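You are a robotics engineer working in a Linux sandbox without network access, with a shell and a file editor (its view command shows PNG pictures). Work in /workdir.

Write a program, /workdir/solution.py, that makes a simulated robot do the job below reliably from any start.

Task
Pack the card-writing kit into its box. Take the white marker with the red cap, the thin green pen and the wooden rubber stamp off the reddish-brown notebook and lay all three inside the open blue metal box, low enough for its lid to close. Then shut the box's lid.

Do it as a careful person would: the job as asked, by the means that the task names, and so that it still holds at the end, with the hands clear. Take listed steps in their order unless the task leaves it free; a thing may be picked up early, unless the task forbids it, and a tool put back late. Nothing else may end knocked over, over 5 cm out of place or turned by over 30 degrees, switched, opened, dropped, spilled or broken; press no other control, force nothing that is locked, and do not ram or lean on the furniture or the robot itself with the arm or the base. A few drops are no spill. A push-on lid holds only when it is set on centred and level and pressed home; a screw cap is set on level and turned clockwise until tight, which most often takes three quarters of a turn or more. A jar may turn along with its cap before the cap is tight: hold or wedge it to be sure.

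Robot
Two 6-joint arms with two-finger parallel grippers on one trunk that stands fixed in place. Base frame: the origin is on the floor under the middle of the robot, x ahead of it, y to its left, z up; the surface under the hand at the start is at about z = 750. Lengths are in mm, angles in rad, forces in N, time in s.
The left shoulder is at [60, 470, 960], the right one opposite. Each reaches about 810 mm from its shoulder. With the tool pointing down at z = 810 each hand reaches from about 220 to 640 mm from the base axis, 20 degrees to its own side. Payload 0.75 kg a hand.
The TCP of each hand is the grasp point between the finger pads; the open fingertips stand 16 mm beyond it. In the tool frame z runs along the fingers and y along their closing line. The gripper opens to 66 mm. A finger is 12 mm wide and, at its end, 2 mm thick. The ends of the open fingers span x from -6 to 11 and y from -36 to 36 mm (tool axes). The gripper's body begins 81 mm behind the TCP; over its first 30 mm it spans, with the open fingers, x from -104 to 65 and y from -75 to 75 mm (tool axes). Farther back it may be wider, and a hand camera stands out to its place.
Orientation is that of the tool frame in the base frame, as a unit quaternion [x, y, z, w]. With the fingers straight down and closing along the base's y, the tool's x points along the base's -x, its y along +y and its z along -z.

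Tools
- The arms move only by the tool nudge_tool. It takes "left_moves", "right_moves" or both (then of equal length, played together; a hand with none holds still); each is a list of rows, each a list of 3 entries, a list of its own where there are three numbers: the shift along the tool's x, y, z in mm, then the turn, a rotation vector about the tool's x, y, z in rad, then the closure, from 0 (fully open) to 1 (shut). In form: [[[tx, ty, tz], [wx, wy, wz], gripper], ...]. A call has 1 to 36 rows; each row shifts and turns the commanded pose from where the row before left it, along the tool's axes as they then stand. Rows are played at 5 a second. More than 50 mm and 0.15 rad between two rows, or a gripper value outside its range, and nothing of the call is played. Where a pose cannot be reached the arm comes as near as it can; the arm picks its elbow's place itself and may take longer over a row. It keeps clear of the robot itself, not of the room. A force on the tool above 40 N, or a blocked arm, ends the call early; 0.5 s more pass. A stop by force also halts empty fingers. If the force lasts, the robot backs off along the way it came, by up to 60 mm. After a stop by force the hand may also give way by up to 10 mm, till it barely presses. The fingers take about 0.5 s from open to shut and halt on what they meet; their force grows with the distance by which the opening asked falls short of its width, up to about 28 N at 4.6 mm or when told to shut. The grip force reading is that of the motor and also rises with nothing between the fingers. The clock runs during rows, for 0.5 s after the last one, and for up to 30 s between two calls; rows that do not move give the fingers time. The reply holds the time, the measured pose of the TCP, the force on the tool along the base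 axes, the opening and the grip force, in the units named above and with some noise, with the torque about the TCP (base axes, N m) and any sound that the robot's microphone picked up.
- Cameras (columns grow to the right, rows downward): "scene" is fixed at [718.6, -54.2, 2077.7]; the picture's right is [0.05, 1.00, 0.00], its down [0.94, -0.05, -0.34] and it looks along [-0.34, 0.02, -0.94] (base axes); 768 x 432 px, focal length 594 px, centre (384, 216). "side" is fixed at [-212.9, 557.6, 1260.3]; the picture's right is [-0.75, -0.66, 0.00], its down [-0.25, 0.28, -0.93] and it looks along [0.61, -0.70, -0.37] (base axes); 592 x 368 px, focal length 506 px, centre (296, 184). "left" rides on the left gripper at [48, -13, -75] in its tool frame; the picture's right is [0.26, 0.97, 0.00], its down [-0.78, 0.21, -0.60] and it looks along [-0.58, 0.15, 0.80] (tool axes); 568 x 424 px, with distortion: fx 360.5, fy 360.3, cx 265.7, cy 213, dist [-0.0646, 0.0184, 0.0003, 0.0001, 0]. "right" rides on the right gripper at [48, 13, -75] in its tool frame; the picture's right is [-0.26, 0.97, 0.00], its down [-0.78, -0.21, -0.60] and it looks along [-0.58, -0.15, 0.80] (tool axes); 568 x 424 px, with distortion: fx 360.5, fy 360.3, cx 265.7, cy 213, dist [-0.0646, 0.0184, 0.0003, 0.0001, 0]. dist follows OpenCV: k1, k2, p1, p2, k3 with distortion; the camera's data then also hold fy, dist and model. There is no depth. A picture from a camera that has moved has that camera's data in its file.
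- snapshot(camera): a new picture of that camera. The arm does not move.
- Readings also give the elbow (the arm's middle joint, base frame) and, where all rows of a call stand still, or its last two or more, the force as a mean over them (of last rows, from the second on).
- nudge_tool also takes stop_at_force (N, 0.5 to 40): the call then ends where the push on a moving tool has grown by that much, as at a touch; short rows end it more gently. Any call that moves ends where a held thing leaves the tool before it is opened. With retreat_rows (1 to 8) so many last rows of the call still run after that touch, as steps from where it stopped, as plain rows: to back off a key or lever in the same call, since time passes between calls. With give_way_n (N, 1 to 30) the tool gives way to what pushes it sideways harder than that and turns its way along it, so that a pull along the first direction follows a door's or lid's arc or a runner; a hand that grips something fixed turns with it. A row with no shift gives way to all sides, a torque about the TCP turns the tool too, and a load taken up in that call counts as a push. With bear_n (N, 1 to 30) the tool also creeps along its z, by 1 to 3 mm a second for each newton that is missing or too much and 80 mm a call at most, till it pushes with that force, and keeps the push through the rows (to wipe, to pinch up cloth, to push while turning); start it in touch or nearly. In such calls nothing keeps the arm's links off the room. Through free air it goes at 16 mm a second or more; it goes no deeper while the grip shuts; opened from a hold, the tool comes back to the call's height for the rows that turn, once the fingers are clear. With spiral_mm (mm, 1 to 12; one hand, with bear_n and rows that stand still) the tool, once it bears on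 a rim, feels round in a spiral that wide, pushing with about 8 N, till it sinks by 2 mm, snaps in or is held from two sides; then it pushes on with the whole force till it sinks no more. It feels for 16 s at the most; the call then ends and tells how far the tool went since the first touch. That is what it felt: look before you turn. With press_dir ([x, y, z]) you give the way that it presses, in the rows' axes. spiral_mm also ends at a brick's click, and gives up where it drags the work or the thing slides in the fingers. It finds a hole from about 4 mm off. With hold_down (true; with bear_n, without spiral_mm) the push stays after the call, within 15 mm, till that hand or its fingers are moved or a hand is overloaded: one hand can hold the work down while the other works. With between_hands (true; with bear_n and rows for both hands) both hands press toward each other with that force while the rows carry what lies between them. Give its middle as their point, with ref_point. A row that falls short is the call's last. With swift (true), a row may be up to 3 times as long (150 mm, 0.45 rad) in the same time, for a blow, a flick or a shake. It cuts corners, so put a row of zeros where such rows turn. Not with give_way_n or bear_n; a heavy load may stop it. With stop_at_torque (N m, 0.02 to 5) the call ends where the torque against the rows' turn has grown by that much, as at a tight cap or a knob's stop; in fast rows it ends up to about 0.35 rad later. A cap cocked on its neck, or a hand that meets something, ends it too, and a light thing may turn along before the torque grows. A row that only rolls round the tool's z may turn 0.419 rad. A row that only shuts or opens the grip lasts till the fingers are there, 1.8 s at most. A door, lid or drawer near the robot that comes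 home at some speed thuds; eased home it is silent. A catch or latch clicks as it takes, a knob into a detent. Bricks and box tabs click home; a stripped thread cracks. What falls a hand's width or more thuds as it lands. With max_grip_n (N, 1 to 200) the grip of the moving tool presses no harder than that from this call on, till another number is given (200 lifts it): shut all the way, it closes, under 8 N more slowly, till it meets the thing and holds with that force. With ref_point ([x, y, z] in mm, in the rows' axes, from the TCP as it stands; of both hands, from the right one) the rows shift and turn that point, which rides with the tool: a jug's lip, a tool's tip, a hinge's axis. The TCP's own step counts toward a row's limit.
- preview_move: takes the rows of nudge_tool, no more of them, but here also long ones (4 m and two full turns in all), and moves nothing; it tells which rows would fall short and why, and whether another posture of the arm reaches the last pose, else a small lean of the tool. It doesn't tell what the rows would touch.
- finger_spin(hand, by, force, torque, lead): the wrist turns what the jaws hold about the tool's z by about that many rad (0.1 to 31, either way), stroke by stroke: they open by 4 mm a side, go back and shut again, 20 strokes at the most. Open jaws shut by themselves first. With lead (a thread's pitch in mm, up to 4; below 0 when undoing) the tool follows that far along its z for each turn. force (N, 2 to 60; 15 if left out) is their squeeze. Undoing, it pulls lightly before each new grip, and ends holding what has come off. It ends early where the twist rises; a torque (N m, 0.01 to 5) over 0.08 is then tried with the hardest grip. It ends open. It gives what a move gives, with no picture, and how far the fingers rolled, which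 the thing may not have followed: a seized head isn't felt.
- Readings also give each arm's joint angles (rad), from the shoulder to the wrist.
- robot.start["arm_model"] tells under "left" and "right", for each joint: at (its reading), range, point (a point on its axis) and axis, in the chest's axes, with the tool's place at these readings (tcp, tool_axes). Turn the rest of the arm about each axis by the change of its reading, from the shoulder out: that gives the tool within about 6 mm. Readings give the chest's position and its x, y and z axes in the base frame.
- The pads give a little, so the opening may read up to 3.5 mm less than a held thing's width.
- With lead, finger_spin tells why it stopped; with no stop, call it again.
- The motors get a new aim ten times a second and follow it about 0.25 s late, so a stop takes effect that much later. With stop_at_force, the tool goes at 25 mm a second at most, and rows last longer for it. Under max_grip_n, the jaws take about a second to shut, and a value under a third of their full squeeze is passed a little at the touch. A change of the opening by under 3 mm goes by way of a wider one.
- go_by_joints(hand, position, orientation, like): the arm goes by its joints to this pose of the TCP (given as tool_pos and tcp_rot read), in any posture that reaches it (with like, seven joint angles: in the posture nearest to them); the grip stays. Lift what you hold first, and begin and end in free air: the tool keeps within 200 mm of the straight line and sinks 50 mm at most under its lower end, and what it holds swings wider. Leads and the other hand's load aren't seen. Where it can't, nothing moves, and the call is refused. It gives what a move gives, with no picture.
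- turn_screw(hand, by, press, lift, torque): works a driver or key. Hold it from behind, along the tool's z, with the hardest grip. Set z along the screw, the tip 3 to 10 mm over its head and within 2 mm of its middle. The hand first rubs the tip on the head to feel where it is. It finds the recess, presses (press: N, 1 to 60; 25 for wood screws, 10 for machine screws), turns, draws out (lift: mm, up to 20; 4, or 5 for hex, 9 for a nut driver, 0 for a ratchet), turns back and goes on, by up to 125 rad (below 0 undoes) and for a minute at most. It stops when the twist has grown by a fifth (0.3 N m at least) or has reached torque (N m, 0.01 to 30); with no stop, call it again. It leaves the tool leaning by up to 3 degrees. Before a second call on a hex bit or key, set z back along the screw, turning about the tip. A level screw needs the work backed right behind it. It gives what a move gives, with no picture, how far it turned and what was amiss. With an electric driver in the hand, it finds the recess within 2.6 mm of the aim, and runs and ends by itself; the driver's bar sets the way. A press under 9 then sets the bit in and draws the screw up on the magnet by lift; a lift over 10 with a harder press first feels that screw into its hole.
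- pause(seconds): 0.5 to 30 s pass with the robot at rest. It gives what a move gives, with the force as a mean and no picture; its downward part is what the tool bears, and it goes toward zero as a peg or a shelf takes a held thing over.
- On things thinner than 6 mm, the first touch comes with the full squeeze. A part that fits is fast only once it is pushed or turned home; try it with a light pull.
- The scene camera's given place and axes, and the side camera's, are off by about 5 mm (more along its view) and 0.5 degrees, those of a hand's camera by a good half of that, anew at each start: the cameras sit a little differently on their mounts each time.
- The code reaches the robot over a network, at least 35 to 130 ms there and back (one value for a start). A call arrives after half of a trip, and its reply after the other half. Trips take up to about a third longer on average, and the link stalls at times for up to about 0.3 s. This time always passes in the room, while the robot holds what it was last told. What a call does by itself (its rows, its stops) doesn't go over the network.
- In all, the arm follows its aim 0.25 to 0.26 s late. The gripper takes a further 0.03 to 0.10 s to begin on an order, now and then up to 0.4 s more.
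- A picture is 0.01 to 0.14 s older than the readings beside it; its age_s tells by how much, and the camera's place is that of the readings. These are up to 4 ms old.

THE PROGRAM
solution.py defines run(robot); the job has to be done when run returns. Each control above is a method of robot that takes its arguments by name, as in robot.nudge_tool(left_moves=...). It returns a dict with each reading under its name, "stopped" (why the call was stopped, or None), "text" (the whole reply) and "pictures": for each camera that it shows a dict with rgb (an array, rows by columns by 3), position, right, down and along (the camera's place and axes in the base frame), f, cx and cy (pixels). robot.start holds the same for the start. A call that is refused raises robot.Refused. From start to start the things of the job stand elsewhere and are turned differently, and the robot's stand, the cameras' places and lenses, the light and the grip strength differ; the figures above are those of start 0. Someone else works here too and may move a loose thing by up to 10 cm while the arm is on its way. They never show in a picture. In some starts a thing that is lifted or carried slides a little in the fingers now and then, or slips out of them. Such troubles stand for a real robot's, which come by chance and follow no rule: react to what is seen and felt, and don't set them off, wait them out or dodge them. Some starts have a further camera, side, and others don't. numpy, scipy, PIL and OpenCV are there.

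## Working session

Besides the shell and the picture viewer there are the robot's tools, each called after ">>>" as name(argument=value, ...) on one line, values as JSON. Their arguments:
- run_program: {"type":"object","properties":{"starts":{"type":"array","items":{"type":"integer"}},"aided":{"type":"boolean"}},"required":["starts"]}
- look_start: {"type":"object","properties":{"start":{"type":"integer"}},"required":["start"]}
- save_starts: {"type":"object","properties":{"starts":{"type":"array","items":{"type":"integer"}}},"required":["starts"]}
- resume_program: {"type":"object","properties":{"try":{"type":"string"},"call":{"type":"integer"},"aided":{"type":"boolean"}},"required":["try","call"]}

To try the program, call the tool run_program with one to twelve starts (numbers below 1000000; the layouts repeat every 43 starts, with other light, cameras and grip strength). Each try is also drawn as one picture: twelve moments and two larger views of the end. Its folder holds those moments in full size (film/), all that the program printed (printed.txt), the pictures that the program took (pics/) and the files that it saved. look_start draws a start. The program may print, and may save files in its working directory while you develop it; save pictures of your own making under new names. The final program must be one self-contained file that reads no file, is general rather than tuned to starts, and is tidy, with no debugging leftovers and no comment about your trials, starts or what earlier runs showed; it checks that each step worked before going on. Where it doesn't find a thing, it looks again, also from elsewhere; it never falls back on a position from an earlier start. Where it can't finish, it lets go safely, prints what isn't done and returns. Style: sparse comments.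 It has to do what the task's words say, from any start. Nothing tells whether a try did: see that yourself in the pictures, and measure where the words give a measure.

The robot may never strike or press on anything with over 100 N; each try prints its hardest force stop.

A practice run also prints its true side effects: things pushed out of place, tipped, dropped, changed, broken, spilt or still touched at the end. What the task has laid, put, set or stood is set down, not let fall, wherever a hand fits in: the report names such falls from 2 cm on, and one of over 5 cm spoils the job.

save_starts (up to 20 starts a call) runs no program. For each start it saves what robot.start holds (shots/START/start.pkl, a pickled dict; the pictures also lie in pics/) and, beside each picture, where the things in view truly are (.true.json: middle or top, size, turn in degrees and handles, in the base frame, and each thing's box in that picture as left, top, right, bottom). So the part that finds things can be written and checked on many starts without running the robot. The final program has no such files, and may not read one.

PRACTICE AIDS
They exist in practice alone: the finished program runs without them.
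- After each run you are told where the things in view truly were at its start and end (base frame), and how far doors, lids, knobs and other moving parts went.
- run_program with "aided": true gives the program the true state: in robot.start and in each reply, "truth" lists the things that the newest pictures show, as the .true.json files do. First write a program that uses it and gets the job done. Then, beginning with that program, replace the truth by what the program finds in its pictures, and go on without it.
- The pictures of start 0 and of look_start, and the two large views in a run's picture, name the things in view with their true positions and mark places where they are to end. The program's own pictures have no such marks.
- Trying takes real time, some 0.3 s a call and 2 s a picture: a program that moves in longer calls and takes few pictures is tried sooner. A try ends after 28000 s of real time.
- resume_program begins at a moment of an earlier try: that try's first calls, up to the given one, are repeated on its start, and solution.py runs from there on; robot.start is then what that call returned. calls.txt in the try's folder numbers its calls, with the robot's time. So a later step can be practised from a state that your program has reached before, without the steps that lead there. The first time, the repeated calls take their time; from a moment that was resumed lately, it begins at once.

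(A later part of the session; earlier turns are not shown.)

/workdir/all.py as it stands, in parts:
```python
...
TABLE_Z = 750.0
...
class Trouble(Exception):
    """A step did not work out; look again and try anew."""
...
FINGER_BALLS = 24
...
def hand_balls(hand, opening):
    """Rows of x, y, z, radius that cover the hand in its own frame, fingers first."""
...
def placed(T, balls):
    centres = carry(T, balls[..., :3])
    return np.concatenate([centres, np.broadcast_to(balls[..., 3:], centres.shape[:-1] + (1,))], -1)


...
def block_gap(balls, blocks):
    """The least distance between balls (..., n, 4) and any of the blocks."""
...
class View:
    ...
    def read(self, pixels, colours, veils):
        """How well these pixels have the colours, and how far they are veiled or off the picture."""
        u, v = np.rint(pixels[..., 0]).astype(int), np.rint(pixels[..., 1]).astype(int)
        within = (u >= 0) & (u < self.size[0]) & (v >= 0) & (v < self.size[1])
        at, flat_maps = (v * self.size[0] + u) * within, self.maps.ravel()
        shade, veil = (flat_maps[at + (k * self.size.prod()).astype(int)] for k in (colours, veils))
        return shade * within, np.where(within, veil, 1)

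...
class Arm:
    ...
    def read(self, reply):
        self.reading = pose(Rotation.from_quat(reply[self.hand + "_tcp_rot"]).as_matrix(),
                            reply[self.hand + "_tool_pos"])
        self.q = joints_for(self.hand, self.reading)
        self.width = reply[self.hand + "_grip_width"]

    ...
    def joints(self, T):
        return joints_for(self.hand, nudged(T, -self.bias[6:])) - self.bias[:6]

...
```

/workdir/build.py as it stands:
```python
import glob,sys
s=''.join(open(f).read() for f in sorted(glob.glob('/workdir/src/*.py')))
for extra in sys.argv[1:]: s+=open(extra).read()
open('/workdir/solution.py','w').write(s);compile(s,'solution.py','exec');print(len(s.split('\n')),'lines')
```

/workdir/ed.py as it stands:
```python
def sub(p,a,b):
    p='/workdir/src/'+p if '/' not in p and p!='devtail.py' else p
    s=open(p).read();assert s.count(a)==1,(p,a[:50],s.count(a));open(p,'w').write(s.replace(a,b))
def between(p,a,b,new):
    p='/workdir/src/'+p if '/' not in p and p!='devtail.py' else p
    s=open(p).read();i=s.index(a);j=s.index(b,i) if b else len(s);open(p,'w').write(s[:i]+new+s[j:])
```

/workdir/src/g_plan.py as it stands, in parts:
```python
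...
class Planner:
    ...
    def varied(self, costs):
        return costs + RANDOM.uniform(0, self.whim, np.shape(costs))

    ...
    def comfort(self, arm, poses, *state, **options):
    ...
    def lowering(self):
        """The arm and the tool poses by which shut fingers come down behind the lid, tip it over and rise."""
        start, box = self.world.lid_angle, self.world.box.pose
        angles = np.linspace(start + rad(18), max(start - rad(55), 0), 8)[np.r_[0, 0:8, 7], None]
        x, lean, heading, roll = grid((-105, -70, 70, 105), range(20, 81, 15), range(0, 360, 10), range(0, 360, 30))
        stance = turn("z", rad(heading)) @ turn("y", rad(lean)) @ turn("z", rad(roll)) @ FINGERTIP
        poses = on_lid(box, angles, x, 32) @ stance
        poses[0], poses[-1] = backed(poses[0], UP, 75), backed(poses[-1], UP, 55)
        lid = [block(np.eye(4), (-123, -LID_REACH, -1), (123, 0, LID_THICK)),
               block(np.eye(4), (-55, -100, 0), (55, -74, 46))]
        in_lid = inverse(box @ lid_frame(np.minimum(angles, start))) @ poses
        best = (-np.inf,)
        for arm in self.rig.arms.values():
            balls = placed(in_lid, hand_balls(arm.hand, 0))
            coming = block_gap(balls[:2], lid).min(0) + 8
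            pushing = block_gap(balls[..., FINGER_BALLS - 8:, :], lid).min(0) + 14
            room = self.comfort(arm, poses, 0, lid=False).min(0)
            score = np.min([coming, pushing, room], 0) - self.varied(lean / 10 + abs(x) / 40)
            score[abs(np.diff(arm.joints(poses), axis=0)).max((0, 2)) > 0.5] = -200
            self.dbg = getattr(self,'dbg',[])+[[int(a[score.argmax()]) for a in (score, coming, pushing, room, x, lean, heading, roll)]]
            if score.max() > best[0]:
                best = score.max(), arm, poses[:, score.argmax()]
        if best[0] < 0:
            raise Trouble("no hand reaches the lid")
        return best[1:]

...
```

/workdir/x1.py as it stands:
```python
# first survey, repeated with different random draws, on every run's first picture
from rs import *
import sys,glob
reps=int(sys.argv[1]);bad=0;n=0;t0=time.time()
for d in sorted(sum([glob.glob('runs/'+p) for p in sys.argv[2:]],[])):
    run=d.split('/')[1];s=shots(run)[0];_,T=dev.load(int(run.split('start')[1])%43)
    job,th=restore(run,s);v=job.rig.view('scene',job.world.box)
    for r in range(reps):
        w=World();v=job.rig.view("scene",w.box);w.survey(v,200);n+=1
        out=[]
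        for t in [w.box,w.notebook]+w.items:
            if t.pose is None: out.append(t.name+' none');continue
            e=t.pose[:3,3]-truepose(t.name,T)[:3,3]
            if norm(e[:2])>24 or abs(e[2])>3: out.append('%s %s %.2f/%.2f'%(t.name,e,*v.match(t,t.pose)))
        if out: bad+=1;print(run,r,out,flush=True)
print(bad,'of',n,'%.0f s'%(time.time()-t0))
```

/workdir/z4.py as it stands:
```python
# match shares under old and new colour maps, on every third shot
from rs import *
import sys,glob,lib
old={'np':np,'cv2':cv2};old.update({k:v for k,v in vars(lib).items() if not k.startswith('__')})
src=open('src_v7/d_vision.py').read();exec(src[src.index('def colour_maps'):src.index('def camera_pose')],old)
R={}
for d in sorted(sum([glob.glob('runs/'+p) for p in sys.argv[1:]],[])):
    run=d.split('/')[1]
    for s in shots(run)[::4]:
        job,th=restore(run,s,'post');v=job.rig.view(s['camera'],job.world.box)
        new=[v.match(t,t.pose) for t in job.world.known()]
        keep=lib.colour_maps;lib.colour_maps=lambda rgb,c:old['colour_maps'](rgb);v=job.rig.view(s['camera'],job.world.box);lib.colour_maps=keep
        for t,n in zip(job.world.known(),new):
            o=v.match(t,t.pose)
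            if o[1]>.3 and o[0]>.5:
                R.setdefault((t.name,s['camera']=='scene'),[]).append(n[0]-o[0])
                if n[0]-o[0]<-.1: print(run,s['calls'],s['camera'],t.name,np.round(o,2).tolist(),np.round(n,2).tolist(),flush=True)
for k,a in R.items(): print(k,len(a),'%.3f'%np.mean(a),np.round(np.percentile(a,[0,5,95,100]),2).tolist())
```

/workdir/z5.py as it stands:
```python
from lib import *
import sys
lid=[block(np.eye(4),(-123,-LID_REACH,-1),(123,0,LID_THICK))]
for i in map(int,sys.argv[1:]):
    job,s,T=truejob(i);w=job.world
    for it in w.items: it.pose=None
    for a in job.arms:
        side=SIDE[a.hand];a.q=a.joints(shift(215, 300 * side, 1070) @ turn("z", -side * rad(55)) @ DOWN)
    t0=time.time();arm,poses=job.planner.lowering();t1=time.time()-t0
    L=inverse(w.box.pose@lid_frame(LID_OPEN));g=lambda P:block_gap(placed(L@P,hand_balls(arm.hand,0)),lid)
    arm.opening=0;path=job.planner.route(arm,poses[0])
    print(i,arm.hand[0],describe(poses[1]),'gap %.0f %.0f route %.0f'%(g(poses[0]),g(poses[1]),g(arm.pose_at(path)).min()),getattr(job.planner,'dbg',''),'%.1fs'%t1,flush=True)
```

```bash
cd /workdir; python3 - <<'EOF'
from ed import *
sub('g_plan.py','''            score = np.min([coming, pushing, room], 0) - self.varied(lean / 10 + abs(x) / 40)
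''','''            lowest = (placed(poses[1], hand) @ [0, 0, 1, -1]).min(1) - TABLE_Z
            costs = lean / 10 + abs(x) / 40 + np.maximum(130 - lowest, 0) / 8
            score = np.min([coming, pushing, room], 0) - self.varied(costs)
''')
sub('g_plan.py','''            balls = placed(in_lid, hand_balls(arm.hand, 0))
''','''            hand = hand_balls(arm.hand, 0)
            balls = placed(in_lid, hand)
''')
sub('g_plan.py','''        if best[0] < 0:
            raise Trouble("no hand reaches the lid")
        return best[1:]''','''        if best[0] < -5 - self.whim:
            raise Trouble("no hand reaches the lid")
        return best[1:]''')
sub('g_plan.py','room, x, lean, heading, roll)]]','room, x, lean, heading, roll, lowest)]]')
EOF
timeout 550 python3 z5.py $(seq 0 42) | sed 's/\[\[.*\]\]//' | paste - - ; python3 z5.py 3 12 25
```

```text
0 l ( 325   82  921) tilt 20 yaw   89 gap 32 24 route 32  1.1s	1 r ( 521 -248  921) tilt 20 yaw -109 gap 32 20 route 32  0.8s
2 r ( 537 -115  918) tilt 50 yaw   68 gap 29 19 route 28  0.9s	3 r ( 625 -165  915) tilt 65 yaw   34 gap 27 26 route 27  0.6s
4 l ( 251  -17  921) tilt 20 yaw  162 gap 32 20 route 32  1.1s	5 r ( 523 -210  922) tilt 20 yaw   99 gap 33 18 route 33  0.9s
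6 l ( 359  129  921) tilt 20 yaw   74 gap 32 20 route 32  0.9s	7 l ( 443  114  921) tilt 20 yaw   77 gap 32 22 route 32  1.0s
8 r ( 178 -241  921) tilt 20 yaw  124 gap 33 19 route 33  1.1s	9 r ( 538 -337  921) tilt 20 yaw -101 gap 32 20 route 32  0.9s
10 r ( 515 -173  921) tilt 35 yaw   76 gap 30 20 route 28  1.0s	11 l ( 152   -5  921) tilt 20 yaw  171 gap 32 20 route 32  1.1s
12 r ( 556 -130  915) tilt 65 yaw   50 gap 25 20 route 25  0.8s	13 r ( 491 -357  921) tilt 20 yaw -107 gap 32 20 route 32  1.1s
14 r ( 474 -272  921) tilt 20 yaw  -88 gap 32 20 route 31  1.1s	15 l ( 367  115  921) tilt 20 yaw   80 gap 32 22 route 32  0.8s
16 r ( 409 -289  921) tilt 20 yaw -116 gap 32 20 route 32  1.2s	17 l ( 352  121  921) tilt 20 yaw   55 gap 32 20 route 32  1.0s
18 r ( 262 -326  921) tilt 20 yaw  159 gap 33 19 route 33  1.0s	19 l ( 193   11  921) tilt 20 yaw  144 gap 32 20 route 32  1.3s
20 r ( 430 -256  921) tilt 20 yaw -108 gap 32 20 route 32  1.0s	21 r ( 375 -207  921) tilt 20 yaw  -93 gap 32 21 route 32  0.8s
22 r ( 235 -267  921) tilt 20 yaw  136 gap 33 19 route 33  1.1s	23 l ( 341   97  921) tilt 20 yaw   77 gap 32 22 route 32  0.9s
24 r ( 461 -307  921) tilt 20 yaw -107 gap 32 20 route 31  1.1s	25 r ( 615  -76  915) tilt 65 yaw   32 gap 21 6 route 21  0.7s
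26 r ( 505 -246  921) tilt 20 yaw  -90 gap 32 20 route 31  1.1s	27 l ( 254  122  921) tilt 20 yaw   46 gap 33 19 route 33  1.2s
28 l ( 258   43  921) tilt 20 yaw   78 gap 32 24 route 32  1.0s	29 l ( 152   -7  921) tilt 20 yaw  154 gap 32 20 route 31  1.1s
30 l ( 163    1  921) tilt 20 yaw  145 gap 32 20 route 31  1.2s	31 r ( 145 -210  921) tilt 20 yaw  108 gap 33 19 route 31  1.2s
32 l ( 413  169  922) tilt 20 yaw -170 gap 33 20 route 33  0.8s	33 r ( 473 -252  921) tilt 20 yaw  -96 gap 32 20 route 32  1.1s
34 r ( 437 -266  921) tilt 20 yaw -106 gap 32 20 route 32  0.9s	35 l ( 224   75  921) tilt 20 yaw  169 gap 32 21 route 32  1.2s
36 l ( 202  -37  921) tilt 20 yaw  162 gap 32 20 route 31  1.1s	37 r ( 410 -243  921) tilt 20 yaw  -97 gap 32 20 route 32  0.8s
38 l ( 143  -42  921) tilt 20 yaw  155 gap 32 20 route 31  1.2s	39 r ( 473 -318  921) tilt 20 yaw -101 gap 32 20 route 32  0.9s
40 l ( 346  119  921) tilt 20 yaw   15 gap 33 19 route 33  0.8s	41 l ( 229   64  921) tilt 20 yaw   45 gap 33 19 route 33  1.0s
42 r ( 446 -255  921) tilt 20 yaw -114 gap 32 20 route 32  0.9s	
3 r ( 625 -165  915) tilt 65 yaw   34 gap 27 26 route 27 [[-16, -9, -3, -7, -70, 50, 260, 210, 152], [16, 34, 31, 26, 105, 65, 0, 150, 144]] 0.7s
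12 r ( 556 -130  915) tilt 65 yaw   50 gap 25 20 route 25 [[6, 12, 18, 23, -105, 35, 200, 30, 153], [16, 27, 29, 26, 105, 65, 350, 150, 144]] 0.8s
25 r ( 615  -76  915) tilt 65 yaw   32 gap 21 6 route 21 [[2, 8, 14, 11, -105, 35, 190, 60, 154], [4, 13, 23, 24, 105, 65, 330, 150, 144]] 0.8s
```

```bash
cd /workdir; sed -i "s#^    run=d.split('/')\[1\]#    if not glob.glob(d+'/shots.pkl'): continue\n    run=d.split('/')[1]#" x1.py z4.py; (timeout 550 python3 x1.py 2 '013*' '014*' '015*' '016*' '022*' '024*' > /tmp/x1.txt 2>&1 &) ; timeout 550 python3 z4.py '015*' '016*' '022*' 2>&1 | tail -40; cat /tmp/x1.txt
```

```text
('box', True) 144 -0.000 [-0.0, -0.0, 0.0, 0.0]
('notebook', True) 144 -0.000 [-0.0, -0.0, 0.0, 0.0]
('marker', True) 84 0.000 [-0.02, -0.0, 0.0, 0.01]
('pen', True) 82 -0.001 [-0.04, -0.01, 0.0, 0.01]
('stamp', True) 98 -0.000 [-0.01, -0.0, 0.0, 0.0]
('notebook', False) 106 -0.001 [-0.02, -0.0, 0.0, 0.0]
('marker', False) 113 -0.000 [-0.01, -0.0, 0.0, 0.0]
('pen', False) 94 -0.000 [-0.01, -0.0, 0.0, 0.01]
('stamp', False) 119 -0.000 [-0.02, -0.0, 0.0, 0.0]
('box', False) 81 -0.001 [-0.01, -0.01, 0.0, 0.01]
013_start12 0 ['marker none']
014_start86 0 ['pen none']
014_start86 1 ['pen none']
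016_start178 0 ['pen none']
016_start178 1 ['pen none']
```

```bash
cd /workdir; cat /tmp/x1.txt | tail -3; python3 - <<'EOF'
from ed import *
between('g_plan.py','            hand = hand_balls(arm.hand, 0)','        if best[0] < -5','''            hand, q = hand_balls(arm.hand, 0), arm.joints(poses)
            balls = placed(in_lid, hand)
            coming = block_gap(balls[:2], lid).min(0) + 8
            pushing = block_gap(balls[..., FINGER_BALLS - 8:, :], lid).min(0) + 14
            room = self.comfort(arm, poses, 0, lid=False).min(0)
            lowest = (placed(poses[1], hand) @ [0, 0, 1, -1]).min(1) - TABLE_Z
            costs = lean / 10 + abs(x) / 40 + np.maximum(130 - lowest, 0) / 8 + abs(q[1, :, 5])
            score = np.min([coming, pushing, room], 0) - self.varied(costs)
            score[abs(np.diff(q, axis=0)).max((0, 2)) > 0.5] = -200
            if score.max() > best[0]:
                best = score.max(), arm, poses[:, score.argmax()]
''')
EOF
python3 - <<'EOF'
s=open('/workdir/z5.py').read()
s=s.replace("getattr(job.planner,'dbg',''),'%.1fs'%t1","'bend %.2f roll %.1f'%(arm.joints(poses)[:,4].max(),arm.joints(poses)[1,5])")
open('/workdir/z5.py','w').write(s)
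EOF
timeout 550 python3 z5.py $(seq 0 42) | paste - - 
```

```text
014_start86 1 ['pen none']
016_start178 0 ['pen none']
016_start178 1 ['pen none']
0 l ( 326   78  922) tilt 20 yaw  -49 gap 32 18 route 32 bend 1.42 roll 0.1	1 r ( 524 -245  922) tilt 20 yaw    9 gap 33 24 route 33 bend 1.44 roll 0.0
2 r ( 538 -115  918) tilt 50 yaw   40 gap 29 17 route 22 bend 1.59 roll -0.6	3 r ( 626 -166  913) tilt 65 yaw   -2 gap 28 21 route 26 bend 1.31 roll -0.1
4 r ( 253  -19  922) tilt 20 yaw   84 gap 33 24 route 33 bend 1.32 roll -0.0	5 r ( 521 -245  921) tilt 20 yaw   23 gap 31 18 route 31 bend 1.89 roll -0.0
6 l ( 359  125  922) tilt 20 yaw  -34 gap 32 19 route 32 bend 1.45 roll 0.1	7 l ( 442  110  922) tilt 20 yaw  -51 gap 33 18 route 33 bend 1.39 roll 0.4
8 r ( 164 -104  921) tilt 20 yaw   96 gap 33 27 route 32 bend 1.27 roll -0.0	9 r ( 406 -356  921) tilt 20 yaw    1 gap 33 24 route 30 bend 1.48 roll 0.0
10 r ( 515 -173  921) tilt 35 yaw   76 gap 30 20 route 28 bend 1.57 roll -1.2	11 l ( 155  -11  921) tilt 20 yaw  -87 gap 33 24 route 32 bend 1.76 roll 0.0
12 r ( 556 -130  915) tilt 65 yaw   50 gap 25 20 route 25 bend 1.48 roll -1.3	13 r ( 355 -363  921) tilt 20 yaw   -7 gap 33 24 route 30 bend 1.22 roll 0.0
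14 r ( 346 -322  921) tilt 20 yaw    2 gap 32 21 route 30 bend 1.23 roll 0.0	15 l ( 366  111  922) tilt 20 yaw  -38 gap 32 18 route 32 bend 1.35 roll -0.0
16 r ( 277 -272  921) tilt 20 yaw   14 gap 32 20 route 32 bend 1.22 roll 0.0	17 l ( 350  119  922) tilt 20 yaw  -33 gap 33 22 route 33 bend 1.29 roll 0.0
18 r ( 268 -329  922) tilt 20 yaw   19 gap 32 18 route 32 bend 1.05 roll -0.0	19 r ( 196   12  921) tilt 20 yaw   82 gap 33 24 route 32 bend 1.79 roll -0.0
20 r ( 436 -253  921) tilt 20 yaw   12 gap 33 24 route 33 bend 1.38 roll -0.0	21 r ( 380 -205  922) tilt 20 yaw   23 gap 32 19 route 32 bend 1.29 roll -0.1
22 r ( 194 -136  922) tilt 20 yaw   90 gap 33 22 route 33 bend 1.08 roll 0.0	23 l ( 340   93  922) tilt 20 yaw  -41 gap 32 18 route 32 bend 1.34 roll -0.0
24 r ( 466 -305  921) tilt 20 yaw    3 gap 33 27 route 33 bend 1.34 roll 0.0	25 r ( 615  -76  915) tilt 65 yaw   32 gap 21 6 route 21 bend 1.17 roll -1.1
26 r ( 379 -289  921) tilt 20 yaw   12 gap 33 24 route 33 bend 1.48 roll 0.0	27 l ( 250  118  922) tilt 20 yaw  -62 gap 32 19 route 32 bend 1.18 roll 0.0
28 l ( 258   39  922) tilt 20 yaw  -50 gap 32 18 route 32 bend 1.38 roll -0.1	29 r ( 153   -8  921) tilt 20 yaw   94 gap 33 24 route 31 bend 1.41 roll 0.0
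30 r ( 165    2  921) tilt 20 yaw   83 gap 33 24 route 32 bend 1.76 roll 0.0	31 r ( 170  -72  921) tilt 20 yaw   88 gap 33 24 route 31 bend 1.55 roll -0.0
32 l ( 382  180  922) tilt 20 yaw  -26 gap 33 24 route 33 bend 1.17 roll 0.1	33 r ( 477 -249  921) tilt 20 yaw   14 gap 33 27 route 33 bend 1.43 roll -0.0
34 r ( 304 -273  921) tilt 20 yaw   14 gap 33 24 route 33 bend 1.24 roll 0.0	35 r ( 171  -52  921) tilt 20 yaw   85 gap 33 23 route 31 bend 1.61 roll 0.0
36 r ( 209 -179  922) tilt 20 yaw   84 gap 33 24 route 33 bend 1.09 roll 0.0	37 r ( 415 -240  921) tilt 20 yaw   13 gap 33 27 route 33 bend 1.32 roll 0.0
38 r ( 133 -180  921) tilt 20 yaw   93 gap 33 24 route 30 bend 1.45 roll 0.0	39 r ( 339 -338  921) tilt 20 yaw   -1 gap 33 24 route 31 bend 1.23 roll 0.0
40 l ( 346  118  921) tilt 20 yaw  -33 gap 32 20 route 32 bend 1.53 roll -0.0	41 l ( 223   59  922) tilt 20 yaw  -85 gap 32 18 route 32 bend 1.37 roll 0.1
42 r ( 313 -243  921) tilt 20 yaw   16 gap 32 20 route 32 bend 1.23 roll 0.0	
```

```bash
cd /workdir; cat /tmp/x1.txt | tail -4; python3 build.py; awk 'length>116{print FILENAME":"FNR": "length}' src/*.py; python3 - <<'EOF'
import ast,re,collections
s=open('solution.py').read();t=ast.parse(s)
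names=set()
for n in ast.walk(t):
    if isinstance(n,(ast.FunctionDef,ast.ClassDef)): names.add(n.name)
    if isinstance(n,ast.Name) and isinstance(n.ctx,ast.Store): names.add(n.id)
    if isinstance(n,ast.Attribute) and isinstance(n.ctx,ast.Store): names.add(n.attr)
    if isinstance(n,ast.arg): names.add(n.arg)
    if isinstance(n,ast.alias): names.add(n.asname or n.name)
c=collections.Counter()
for n in ast.walk(t):
    if isinstance(n,ast.Name) and isinstance(n.ctx,ast.Load): c[n.id]+=1
    if isinstance(n,ast.Attribute) and isinstance(n.ctx,ast.Load): c[n.attr]+=1
print([n for n in names if not c[n]])
EOF
timeout 300 python3 mock.py 12; python3 build.py devtail.py; python3 -c "print([1290+k for k in (2,3,12,25,4,29,9)], 1290%43)"
```

```text
014_start86 1 ['pen none']
016_start178 0 ['pen none']
016_start178 1 ['pen none']
5 of 112 144 s
1579 lines
src/d_vision.py:130: 118
src/g_plan.py:127: 119
src/g_plan.py:150: 118
src/h_job.py:95: 117
['run', '_']
The kit is packed and the lid is shut.
12 86 calls 830 rows 13 s
1674 lines
[1292, 1293, 1302, 1315, 1294, 1319, 1299] 0
```

>>> run_program(starts=[318,1292,1293,1302,1315,1294,1319,1299])

```text
start 318: the program ran to its end; ended at 294 s after 165 calls; force stops 0; side effects: none; picture: runs/027_start318/film.png
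truly, at the start (base frame, mm): marker pen middle [420.0, 140.0, 773.0], turned -90.0 degrees; cash box middle [368.0, -78.0, 776.0], turned -15.0 degrees; rubber stamp middle [290.0, 140.0, 803.0], turned -90.0 degrees; pen middle [360.0, 140.0, 769.0], turned -90.0 degrees; cash box lid middle [402.0, 47.0, 884.0], turned to 105.0 degrees (shut 0.0, open 105.0); prayer mat case middle [605.0, 289.0, 954.0], turned 21.0 degrees; notebook middle [350.0, 140.0, 757.0], turned -90.0 degrees; lemon tart box middle [603.0, 196.0, 887.0], turned 5.0 degrees; white flower sprig middle [663.0, 183.0, 899.0], turned -82.0 degrees; white flower sprig middle [650.0, 239.0, 892.0], turned -81.0 degrees; large brocade gift tub middle [280.0, -320.0, 767.0], turned -90.0 degrees; leaf sprig middle [661.0, 234.0, 918.0], turned -81.0 degrees; small brocade gift tub middle [400.0, -320.0, 768.0], turned -90.0 degrees; leaf sprig middle [682.0, 174.0, 894.0], turned -81.0 degrees; white flower sprig middle [697.0, 180.0, 901.0], turned -81.0 degrees; packed hamper lid middle [668.0, 340.0, 976.0], turned to 109.5 degrees (shut 0.0, open 110.0)
truly, at the end (base frame, mm): marker pen middle [345.0, -114.0, 764.0], turned -16.0 degrees; cash box middle [368.0, -78.0, 776.0], turned -15.0 degrees; rubber stamp middle [434.0, -67.0, 770.0], turned 74.0 degrees; pen middle [365.0, -85.0, 760.0], turned -16.0 degrees; cash box lid middle [367.0, -80.0, 826.0], turned to -0.0 degrees (shut 0.0, open 105.0); large brocade gift tub middle [280.0, -320.0, 767.0], turned -90.0 degrees; small brocade gift tub middle [400.0, -320.0, 768.0], turned -90.0 degrees; brown hamper middle [350.0, 520.0, 812.0], turned -90.0 degrees; notebook middle [350.0, 140.0, 757.0], turned -90.0 degrees;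 brown hamper lid middle [350.0, 654.0, 971.0], turned to 110.0 degrees (shut 0.0, open 110.0); prayer mat case middle [605.0, 289.0, 954.0], turned 21.0 degrees; lining cloth middle [340.0, -520.0, 756.0]; lemon tart box middle [603.0, 196.0, 887.0], turned 5.0 degrees
truly, parts that move: cash box lid turns from 0 (shut) to 105 (open) degrees: 105 at the start, -0 to 105 on the way, -0 at the end; packed hamper lid turns from 0 (shut) to 110 (open) degrees: 109.5 at the start, 109.5 to 109.5 on the way, 109.5 at the end; brown hamper lid turns from 0 (shut) to 110 (open) degrees: 110 at the start, 110 to 110 on the way, 110 at the end; heat gun switch slides from 0 (shut) to 21 (open) mm: 0 at the start, 0 to 0 on the way, 0 at the end
The kit is packed and the lid is shut.
sim 294 s, real 514 s, cpu 23 s, 165 calls

start 1292: the program ran to its end; ended at 288 s after 170 calls; force stops 0; side effects: none; picture: runs/027_start1292/film.png
truly, at the start (base frame, mm): marker pen middle [420.0, 190.0, 773.0], turned -90.0 degrees; cash box middle [326.0, -68.0, 776.0], turned -70.0 degrees; rubber stamp middle [290.0, 190.0, 803.0], turned -90.0 degrees; pen middle [360.0, 190.0, 769.0], turned -90.0 degrees; cash box lid middle [448.0, -24.0, 884.0], turned to 105.0 degrees (shut 0.0, open 105.0); notebook middle [350.0, 190.0, 757.0], turned -90.0 degrees; large brocade gift tub middle [280.0, -270.0, 767.0], turned -90.0 degrees; small brocade gift tub middle [400.0, -270.0, 768.0], turned -90.0 degrees; lemon tart box middle [603.0, 246.0, 887.0], turned 5.0 degrees; prayer mat case middle [605.0, 339.0, 954.0], turned 21.0 degrees; white flower sprig middle [663.0, 233.0, 899.0], turned -82.0 degrees; white flower sprig middle [650.0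, 288.0, 892.0], turned -81.0 degrees
truly, at the end (base frame, mm): marker pen middle [279.0, -39.0, 763.0], turned 110.0 degrees; cash box middle [326.0, -68.0, 776.0], turned -70.0 degrees; rubber stamp middle [360.0, -105.0, 770.0], turned 20.0 degrees; pen middle [323.0, -111.0, 760.0], turned -88.0 degrees; cash box lid middle [324.0, -69.0, 826.0], turned to -0.0 degrees (shut 0.0, open 105.0); large brocade gift tub middle [280.0, -270.0, 767.0], turned -90.0 degrees; small brocade gift tub middle [400.0, -270.0, 768.0], turned -90.0 degrees; notebook middle [351.0, 190.0, 757.0], turned -90.0 degrees; lining cloth middle [340.0, -470.0, 756.0]; prayer mat case middle [605.0, 339.0, 954.0], turned 21.0 degrees; brown hamper middle [350.0, 570.0, 812.0], turned -90.0 degrees; brown hamper lid middle [350.0, 704.0, 971.0], turned to 110.0 degrees (shut 0.0, open 110.0); lemon tart box middle [603.0, 246.0, 887.0], turned 5.0 degrees; heat gun switch middle [572.0, -317.0, 804.0], slid to 0.0 (shut 0.0, open 21.0); white flower sprig middle [650.0, 288.0, 892.0], turned -81.0 degrees
truly, parts that move: cash box lid turns from 0 (shut) to 105 (open) degrees: 105 at the start, -0 to 105 on the way, -0 at the end; brown hamper lid turns from 0 (shut) to 110 (open) degrees: 110 at the start, 110 to 110 on the way, 110 at the end; heat gun switch slides from 0 (shut) to 21 (open) mm: 0 at the start, 0 to 0 on the way, 0 at the end
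The kit is packed and the lid is shut.
sim 287 s, real 501 s, cpu 21 s, 170 calls

start 1293: the program ran to its end; ended at 270 s after 160 calls; force stops 0; side effects: none; picture: runs/027_start1293/film.png
truly, at the start (base frame, mm): marker pen middle [470.0, 190.0, 773.0], turned -90.0 degrees; cash box middle [447.0, -40.0, 776.0], turned -92.0 degrees; rubber stamp middle [340.0, 190.0, 803.0], turned -90.0 degrees; pen middle [410.0, 190.0, 769.0], turned -90.0 degrees; cash box lid middle [577.0, -45.0, 884.0], turned to 105.0 degrees (shut 0.0, open 105.0); notebook middle [400.0, 190.0, 757.0], turned -90.0 degrees; large brocade gift tub middle [330.0, -270.0, 767.0], turned -90.0 degrees; prayer mat case middle [655.0, 339.0, 954.0], turned 21.0 degrees; lemon tart box middle [653.0, 246.0, 887.0], turned 5.0 degrees; white flower sprig middle [713.0, 233.0, 899.0], turned -82.0 degrees; small brocade gift tub middle [450.0, -270.0, 768.0], turned -90.0 degrees; white flower sprig middle [700.0, 288.0, 892.0], turned -81.0 degrees; leaf sprig middle [711.0, 284.0, 918.0], turned -81.0 degrees; leaf sprig middle [732.0, 224.0, 894.0], turned -81.0 degrees
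truly, at the end (base frame, mm): marker pen middle [409.0, -46.0, 762.0], turned -92.0 degrees; cash box middle [447.0, -40.0, 776.0], turned -92.0 degrees; rubber stamp middle [471.0, 25.0, 770.0], turned -152.0 degrees; pen middle [452.0, -36.0, 760.0], turned -74.0 degrees; cash box lid middle [445.0, -40.0, 826.0], turned to -0.0 degrees (shut 0.0, open 105.0); large brocade gift tub middle [330.0, -270.0, 767.0], turned -90.0 degrees; notebook middle [400.0, 190.0, 757.0], turned -90.0 degrees; small brocade gift tub middle [450.0, -270.0, 768.0], turned -90.0 degrees; lining cloth middle [390.0, -470.0, 756.0]; brown hamper middle [400.0, 570.0, 812.0], turned -90.0 degrees; prayer mat case middle [655.0, 339.0, 954.0], turned 21.0 degrees
truly, parts that move: cash box lid turns from 0 (shut) to 105 (open) degrees: 105 at the start, -0 to 105 on the way, -0 at the end; heat gun switch slides from 0 (shut) to 21 (open) mm: 0 at the start, 0 to 0 on the way, 0 at the end; brown hamper lid turns from 0 (shut) to 110 (open) degrees: 110 at the start, 110 to 110 on the way, 110 at the end
The kit is packed and the lid is shut.
sim 270 s, real 464 s, cpu 20 s, 160 calls

start 1302: the program ran to its end; ended at 299 s after 173 calls; force stops 0; side effects: none; picture: runs/027_start1302/film.png
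truly, at the start (base frame, mm): marker pen middle [420.0, 140.0, 773.0], turned -90.0 degrees; cash box middle [344.0, -95.0, 776.0], turned -66.0 degrees; rubber stamp middle [290.0, 140.0, 803.0], turned -90.0 degrees; pen middle [360.0, 140.0, 769.0], turned -90.0 degrees; cash box lid middle [463.0, -43.0, 884.0], turned to 105.0 degrees (shut 0.0, open 105.0); notebook middle [350.0, 140.0, 757.0], turned -90.0 degrees; large brocade gift tub middle [280.0, -320.0, 767.0], turned -90.0 degrees; lemon tart box middle [603.0, 196.0, 887.0], turned 5.0 degrees; small brocade gift tub middle [400.0, -320.0, 768.0], turned -90.0 degrees; prayer mat case middle [605.0, 289.0, 954.0], turned 21.0 degrees; white flower sprig middle [663.0, 183.0, 899.0], turned -82.0 degrees; white flower sprig middle [650.0, 238.0, 892.0], turned -81.0 degrees; leaf sprig middle [661.0, 234.0, 918.0], turned -81.0 degrees; leaf sprig middle [682.0, 174.0, 894.0], turned -81.0 degrees; white flower sprig middle [697.0, 179.0, 901.0], turned -81.0 degrees
truly, at the end (base frame, mm): marker pen middle [309.0, -74.0, 763.0], turned -84.0 degrees; cash box middle [344.0, -95.0, 776.0], turned -66.0 degrees; rubber stamp middle [388.0, -151.0, 770.0], turned -6.0 degrees; pen middle [345.0, -135.0, 758.0], turned -84.0 degrees; cash box lid middle [342.0, -96.0, 826.0], turned to -0.0 degrees (shut 0.0, open 105.0); large brocade gift tub middle [280.0, -320.0, 767.0], turned -90.0 degrees; small brocade gift tub middle [400.0, -320.0, 768.0], turned -90.0 degrees; brown hamper middle [350.0, 520.0, 812.0], turned -90.0 degrees; brown hamper lid middle [350.0, 654.0, 971.0], turned to 110.0 degrees (shut 0.0, open 110.0); notebook middle [350.0, 140.0, 757.0], turned -90.0 degrees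; prayer mat case middle [605.0, 289.0, 954.0], turned 21.0 degrees; lining cloth middle [340.0, -520.0, 756.0]; lemon tart box middle [603.0, 196.0, 887.0], turned 5.0 degrees
truly, parts that move: cash box lid turns from 0 (shut) to 105 (open) degrees: 105 at the start, -0 to 105 on the way, -0 at the end; brown hamper lid turns from 0 (shut) to 110 (open) degrees: 110 at the start, 110 to 110 on the way, 110 at the end; heat gun switch slides from 0 (shut) to 21 (open) mm: 0 at the start, 0 to 0 on the way, 0 at the end
The kit is packed and the lid is shut.
sim 298 s, real 530 s, cpu 21 s, 173 calls

start 1315: the program ran to its end; ended at 275 s after 170 calls; force stops 0; side effects: none; picture: runs/027_start1315/film.png
truly, at the start (base frame, mm): marker pen middle [470.0, 190.0, 773.0], turned -90.0 degrees; cash box middle [406.0, -47.0, 776.0], turned -64.0 degrees; rubber stamp middle [340.0, 190.0, 803.0], turned -90.0 degrees; pen middle [410.0, 190.0, 769.0], turned -90.0 degrees; cash box lid middle [523.0, 11.0, 884.0], turned to 105.0 degrees (shut 0.0, open 105.0); notebook middle [400.0, 190.0, 757.0], turned -90.0 degrees; large brocade gift tub middle [330.0, -270.0, 767.0], turned -90.0 degrees; small brocade gift tub middle [450.0, -270.0, 768.0], turned -90.0 degrees; lemon tart box middle [653.0, 246.0, 887.0], turned 5.0 degrees
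truly, at the end (base frame, mm): marker pen middle [368.0, -28.0, 763.0], turned -81.0 degrees; cash box middle [406.0, -47.0, 776.0], turned -64.0 degrees; rubber stamp middle [452.0, -102.0, 770.0], turned -3.0 degrees; pen middle [408.0, -89.0, 758.0], turned -81.0 degrees; cash box lid middle [404.0, -48.0, 826.0], turned to -0.0 degrees (shut 0.0, open 105.0); large brocade gift tub middle [330.0, -270.0, 767.0], turned -90.0 degrees; notebook middle [400.0, 190.0, 757.0], turned -90.0 degrees; small brocade gift tub middle [450.0, -270.0, 768.0], turned -90.0 degrees; lining cloth middle [390.0, -470.0, 756.0]; brown hamper middle [400.0, 570.0, 812.0], turned -90.0 degrees; prayer mat case middle [655.0, 339.0, 954.0], turned 21.0 degrees
truly, parts that move: cash box lid turns from 0 (shut) to 105 (open) degrees: 105 at the start, -0 to 105 on the way, -0 at the end; brown hamper lid turns from 0 (shut) to 110 (open) degrees: 110 at the start, 110 to 110 on the way, 110 at the end; heat gun switch slides from 0 (shut) to 21 (open) mm: 0 at the start, 0 to 0 on the way, 0 at the end
The kit is packed and the lid is shut.
sim 274 s, real 501 s, cpu 19 s, 170 calls

start 1294: the program ran to its end; ended at 283 s after 170 calls; force stops 0; side effects: none; picture: runs/027_start1294/film.png
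truly, at the start (base frame, mm): marker pen middle [470.0, 140.0, 773.0], turned -90.0 degrees; cash box middle [441.0, -83.0, 776.0], turned 92.0 degrees; rubber stamp middle [340.0, 140.0, 803.0], turned -90.0 degrees; pen middle [410.0, 140.0, 769.0], turned -90.0 degrees; cash box lid middle [311.0, -89.0, 884.0], turned to 105.0 degrees (shut 0.0, open 105.0); notebook middle [400.0, 140.0, 757.0], turned -90.0 degrees; large brocade gift tub middle [330.0, -320.0, 767.0], turned -90.0 degrees; small brocade gift tub middle [450.0, -320.0, 768.0], turned -90.0 degrees; prayer mat case middle [655.0, 289.0, 954.0], turned 21.0 degrees; lemon tart box middle [653.0, 196.0, 887.0], turned 5.0 degrees
truly, at the end (base frame, mm): marker pen middle [474.0, -85.0, 764.0], turned -88.0 degrees; cash box middle [441.0, -83.0, 776.0], turned 92.0 degrees; rubber stamp middle [403.0, -131.0, 770.0], turned -147.0 degrees; pen middle [437.0, -45.0, 760.0], turned -87.0 degrees; cash box lid middle [443.0, -83.0, 826.0], turned to -0.0 degrees (shut 0.0, open 105.0); large brocade gift tub middle [330.0, -320.0, 767.0], turned -90.0 degrees; small brocade gift tub middle [450.0, -320.0, 768.0], turned -90.0 degrees; brown hamper middle [400.0, 520.0, 812.0], turned -90.0 degrees; notebook middle [400.0, 140.0, 757.0], turned -90.0 degrees; brown hamper lid middle [400.0, 654.0, 971.0], turned to 110.0 degrees (shut 0.0, open 110.0); lining cloth middle [390.0, -520.0, 756.0]
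truly, parts that move: cash box lid turns from 0 (shut) to 105 (open) degrees: 105 at the start, -0 to 105 on the way, -0 at the end; brown hamper lid turns from 0 (shut) to 110 (open) degrees: 110 at the start, 110 to 110 on the way, 110 at the end; heat gun switch slides from 0 (shut) to 21 (open) mm: 0 at the start, 0 to 0 on the way, 0 at the end
The kit is packed and the lid is shut.
sim 282 s, real 513 s, cpu 23 s, 170 calls

start 1319: the program ran to its end; ended at 292 s after 168 calls; force stops 0; side effects: none; picture: runs/027_start1319/film.png
truly, at the start (base frame, mm): marker pen middle [420.0, 140.0, 773.0], turned -90.0 degrees; cash box middle [331.0, -99.0, 776.0], turned 84.0 degrees; rubber stamp middle [290.0, 140.0, 803.0], turned -90.0 degrees; pen middle [360.0, 140.0, 769.0], turned -90.0 degrees; cash box lid middle [202.0, -86.0, 884.0], turned to 105.0 degrees (shut 0.0, open 105.0); notebook middle [350.0, 140.0, 757.0], turned -90.0 degrees; large brocade gift tub middle [280.0, -320.0, 767.0], turned -90.0 degrees; small brocade gift tub middle [400.0, -320.0, 768.0], turned -90.0 degrees; prayer mat case middle [605.0, 289.0, 954.0], turned 21.0 degrees; lemon tart box middle [603.0, 196.0, 887.0], turned 5.0 degrees; white flower sprig middle [663.0, 183.0, 899.0], turned -82.0 degrees; white flower sprig middle [650.0, 238.0, 892.0], turned -81.0 degrees; leaf sprig middle [661.0, 234.0, 918.0], turned -81.0 degrees; leaf sprig middle [682.0, 174.0, 894.0], turned -81.0 degrees
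truly, at the end (base frame, mm): marker pen middle [373.0, -71.0, 763.0], turned -96.0 degrees; cash box middle [331.0, -99.0, 776.0], turned 84.0 degrees; rubber stamp middle [293.0, -59.0, 770.0], turned -35.0 degrees; pen middle [331.0, -132.0, 758.0], turned 85.0 degrees; cash box lid middle [333.0, -99.0, 826.0], turned to -0.0 degrees (shut 0.0, open 105.0); large brocade gift tub middle [280.0, -320.0, 767.0], turned -90.0 degrees; small brocade gift tub middle [400.0, -320.0, 768.0], turned -90.0 degrees; notebook middle [350.0, 140.0, 757.0], turned -90.0 degrees; brown hamper middle [350.0, 520.0, 812.0], turned -90.0 degrees; brown hamper lid middle [350.0, 654.0, 971.0], turned to 110.0 degrees (shut 0.0, open 110.0); lining cloth middle [340.0, -520.0, 756.0]; prayer mat case middle [605.0, 289.0, 954.0], turned 21.0 degrees; lemon tart box middle [603.0, 196.0, 887.0], turned 5.0 degrees
truly, parts that move: cash box lid turns from 0 (shut) to 105 (open) degrees: 105 at the start, -0 to 105 on the way, -0 at the end; brown hamper lid turns from 0 (shut) to 110 (open) degrees: 110 at the start, 110 to 110 on the way, 110 at the end; heat gun switch slides from 0 (shut) to 21 (open) mm: 0 at the start, 0 to 0 on the way, 0 at the end; packed hamper lid turns from 0 (shut) to 110 (open) degrees: 109.5 at the start, 109.5 to 109.5 on the way, 109.5 at the end
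The kit is packed and the lid is shut.
sim 292 s, real 524 s, cpu 21 s, 168 calls

start 1299: the program ran to its end; ended at 321 s after 182 calls; force stops 0; side effects: none; picture: runs/027_start1299/film.png
truly, at the start (base frame, mm): marker pen middle [420.0, 90.0, 773.0], turned -90.0 degrees; cash box middle [442.0, -162.0, 776.0], turned -171.0 degrees; rubber stamp middle [290.0, 90.0, 803.0], turned -90.0 degrees; pen middle [360.0, 90.0, 769.0], turned -90.0 degrees; cash box lid middle [463.0, -290.0, 884.0], turned to 105.0 degrees (shut 0.0, open 105.0); notebook middle [350.0, 90.0, 757.0], turned -90.0 degrees; large brocade gift tub middle [280.0, -370.0, 767.0], turned -90.0 degrees; small brocade gift tub middle [400.0, -370.0, 768.0], turned -90.0 degrees; lemon tart box middle [603.0, 146.0, 887.0], turned 5.0 degrees; prayer mat case middle [605.0, 239.0, 954.0], turned 21.0 degrees; white flower sprig middle [663.0, 133.0, 899.0], turned -82.0 degrees; white flower sprig middle [650.0, 189.0, 892.0], turned -81.0 degrees; leaf sprig middle [661.0, 184.0, 918.0], turned -81.0 degrees; leaf sprig middle [682.0, 124.0, 894.0], turned -81.0 degrees; white flower sprig middle [697.0, 130.0, 901.0], turned -81.0 degrees
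truly, at the end (base frame, mm): marker pen middle [460.0, -122.0, 764.0], turned 9.0 degrees; cash box middle [442.0, -162.0, 776.0], turned -171.0 degrees; rubber stamp middle [486.0, -189.0, 770.0], turned -52.0 degrees; pen middle [403.0, -165.0, 759.0], turned 9.0 degrees; cash box lid middle [442.0, -160.0, 826.0], turned to -0.0 degrees (shut 0.0, open 105.0); large brocade gift tub middle [280.0, -370.0, 767.0], turned -90.0 degrees; brown hamper middle [350.0, 470.0, 812.0], turned -90.0 degrees; brown hamper lid middle [350.0, 604.0, 971.0], turned to 110.0 degrees (shut 0.0, open 110.0); small brocade gift tub middle [400.0, -370.0, 768.0], turned -90.0 degrees; notebook middle [350.0, 90.0, 757.0], turned -90.0 degrees; prayer mat case middle [605.0, 239.0, 954.0], turned 21.0 degrees; lining cloth middle [340.0, -570.0, 756.0]
truly, parts that move: cash box lid turns from 0 (shut) to 105 (open) degrees: 105 at the start, -0 to 105 on the way, -0 at the end; brown hamper lid turns from 0 (shut) to 110 (open) degrees: 110 at the start, 110 to 110 on the way, 110 at the end; heat gun switch slides from 0 (shut) to 21 (open) mm: 0 at the start, 0 to 0 on the way, 0 at the end
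Trying again: the marker is not where it was.
The kit is packed and the lid is shut.
sim 320 s, real 525 s, cpu 25 s, 182 calls
```

```bash
cd /workdir; cp -r src src_v8; for d in runs/027*; do echo $d; grep -A8 "PLAN lid" $d/log.txt | grep -E "follow|TEXT" | sed 's/  */ /g; s/w 0.*//' | cut -d' ' -f3- | cut -c1-75 | head -5 | paste -sd'|' | cut -c1-330; done; grep -l thud runs/0[12]*/log.txt | tr '\n' ' '
```

```text
runs/027_start1292
follow r (529 -123 999) tilt50 yaw40 miss [ 1.6 0.1 6. 0.2 -0.4 0.1] |follow r (528 -122 952) tilt50 yaw40 miss [ 0.1 1.1 -0.7 0.2 0.1 -0. ] |follow r (528 -124 919) tilt50 yaw40 miss [ 0.3 -0.8 1.5 0.3 -0.1 0.1] |TEXT None ['heard: click']|follow r (372 -178 934) tilt50 yaw40 miss [-0.5 0.5 -1.7 -0.2 0.4 0.3] 
runs/027_start1293
follow r (624 -171 994) tilt66 yaw-2 miss [-0.9 2. 5.8 0.6 0.1 0.4] |follow r (625 -172 948) tilt65 yaw-2 miss [-0.1 0.2 -0.6 -0.1 -0.1 -0. ] |follow r (625 -172 914) tilt65 yaw-2 miss [ 0.6 0.2 0.4 -0.1 -0.3 -0.1] |TEXT None ['heard: click']|follow r (460 -167 929) tilt65 yaw-2 miss [ 0.1 -0.4 -1.9 0.2 0.4 -0.4] 
runs/027_start1294
follow r (257 -22 1001) tilt21 yaw85 miss [-2.4 0.8 4.2 0.2 -0.6 0.8] |follow r (260 -23 957) tilt20 yaw84 miss [ 0.9 0.1 0.4 -0. 0.1 -0.6] |follow r (258 -24 922) tilt20 yaw84 miss [-1.2 -1. 0.3 0. -0.1 0. ] |TEXT None ['heard: click']|follow r (423 -13 939) tilt19 yaw85 miss [-0.5 1.8 -0.7 0.4 0.8 0.3] 
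runs/027_start1299
follow r (405 -350 999) tilt21 yaw-1 miss [ 2.6 -0. 2.2 0.5 -0. -0.4] |follow r (399 -350 955) tilt20 yaw-1 miss [-3.3 0.2 -1.2 -0.1 0.5 0.3] |follow r (403 -350 923) tilt20 yaw-1 miss [ 1.4 0.1 1.5 -0.1 0.1 -0. ] |TEXT None ['heard: click']|follow r (377 -188 939) tilt20 yaw-1 miss [ 1.1 -0.6 -0.4 -0.2 -0.8 0. ] 
runs/027_start1302
follow r (562 -138 997) tilt65 yaw50 miss [ 4. 0.1 6.8 0.6 -0.3 -0.4] |follow r (557 -138 949) tilt65 yaw50 miss [-1. 0.8 -1.1 0.3 0.1 0.2] |follow r (558 -140 916) tilt65 yaw51 miss [ 0.2 -1.2 0.7 -0.2 0.1 0.1] |TEXT None ['heard: click']|follow r (407 -207 932) tilt65 yaw51 miss [-0.7 -0.1 -1.6 -0.2 -0.2 -0. ] 
runs/027_start1315
follow r (616 -74 994) tilt66 yaw32 miss [ 0.6 1.9 3.8 0.6 0.4 -0.1] |follow r (615 -77 948) tilt65 yaw33 miss [-0.3 -1.3 -1.9 0. -0.1 0.5] |follow r (615 -75 916) tilt65 yaw33 miss [-0.2 0.8 0.8 -0.1 0.3 -0.1] |TEXT None ['heard: click']|follow r (466 -150 930) tilt65 yaw33 miss [-1.9 -0.2 -3.3 0.1 -0.3 -0. ] 
runs/027_start1319
follow r (142 -140 998) tilt21 yaw92 miss [ 0.3 3.8 2.1 0.5 -1. -0.3] |follow r (141 -146 957) tilt20 yaw93 miss [-0.8 -2.3 1.2 -0.2 0. -0.1] |follow r (144 -145 922) tilt20 yaw93 miss [ 1.6 -1.1 0.8 -0.2 0.3 0.1] |TEXT None ['heard: click']|follow r (305 -160 939) tilt20 yaw93 miss [-1. 0.8 -0.1 0.3 0.2 0.5] 
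runs/027_start318
follow l (348 117 1002) tilt21 yaw-33 miss [ 1.3 -0.5 5.2 -0.6 -0.4 0.1] |follow l (345 118 957) tilt20 yaw-33 miss [-1.4 0.2 -0.2 0.2 0.1 -0.3] |follow l (347 117 922) tilt20 yaw-33 miss [ 0.4 -0.2 -0.1 0. -0.2 0. ] |TEXT None ['heard: click']|follow l (306 -41 940) tilt20 yaw-33 miss [ 1. 0.7 -0.1 0.1 -0.2 0.3] 
runs/011_start3/log.txt runs/023_start302/log.txt runs/023_start303/log.txt runs/023_start304/log.txt runs/023_start305/log.txt runs/023_start306/log.txt runs/023_start308/log.txt runs/023_start309/log.txt runs/024_start313/log.txt runs/024_start314/log.txt runs/024_start315/log.txt runs/024_start316/log.txt runs/024_start317/log.txt 
```

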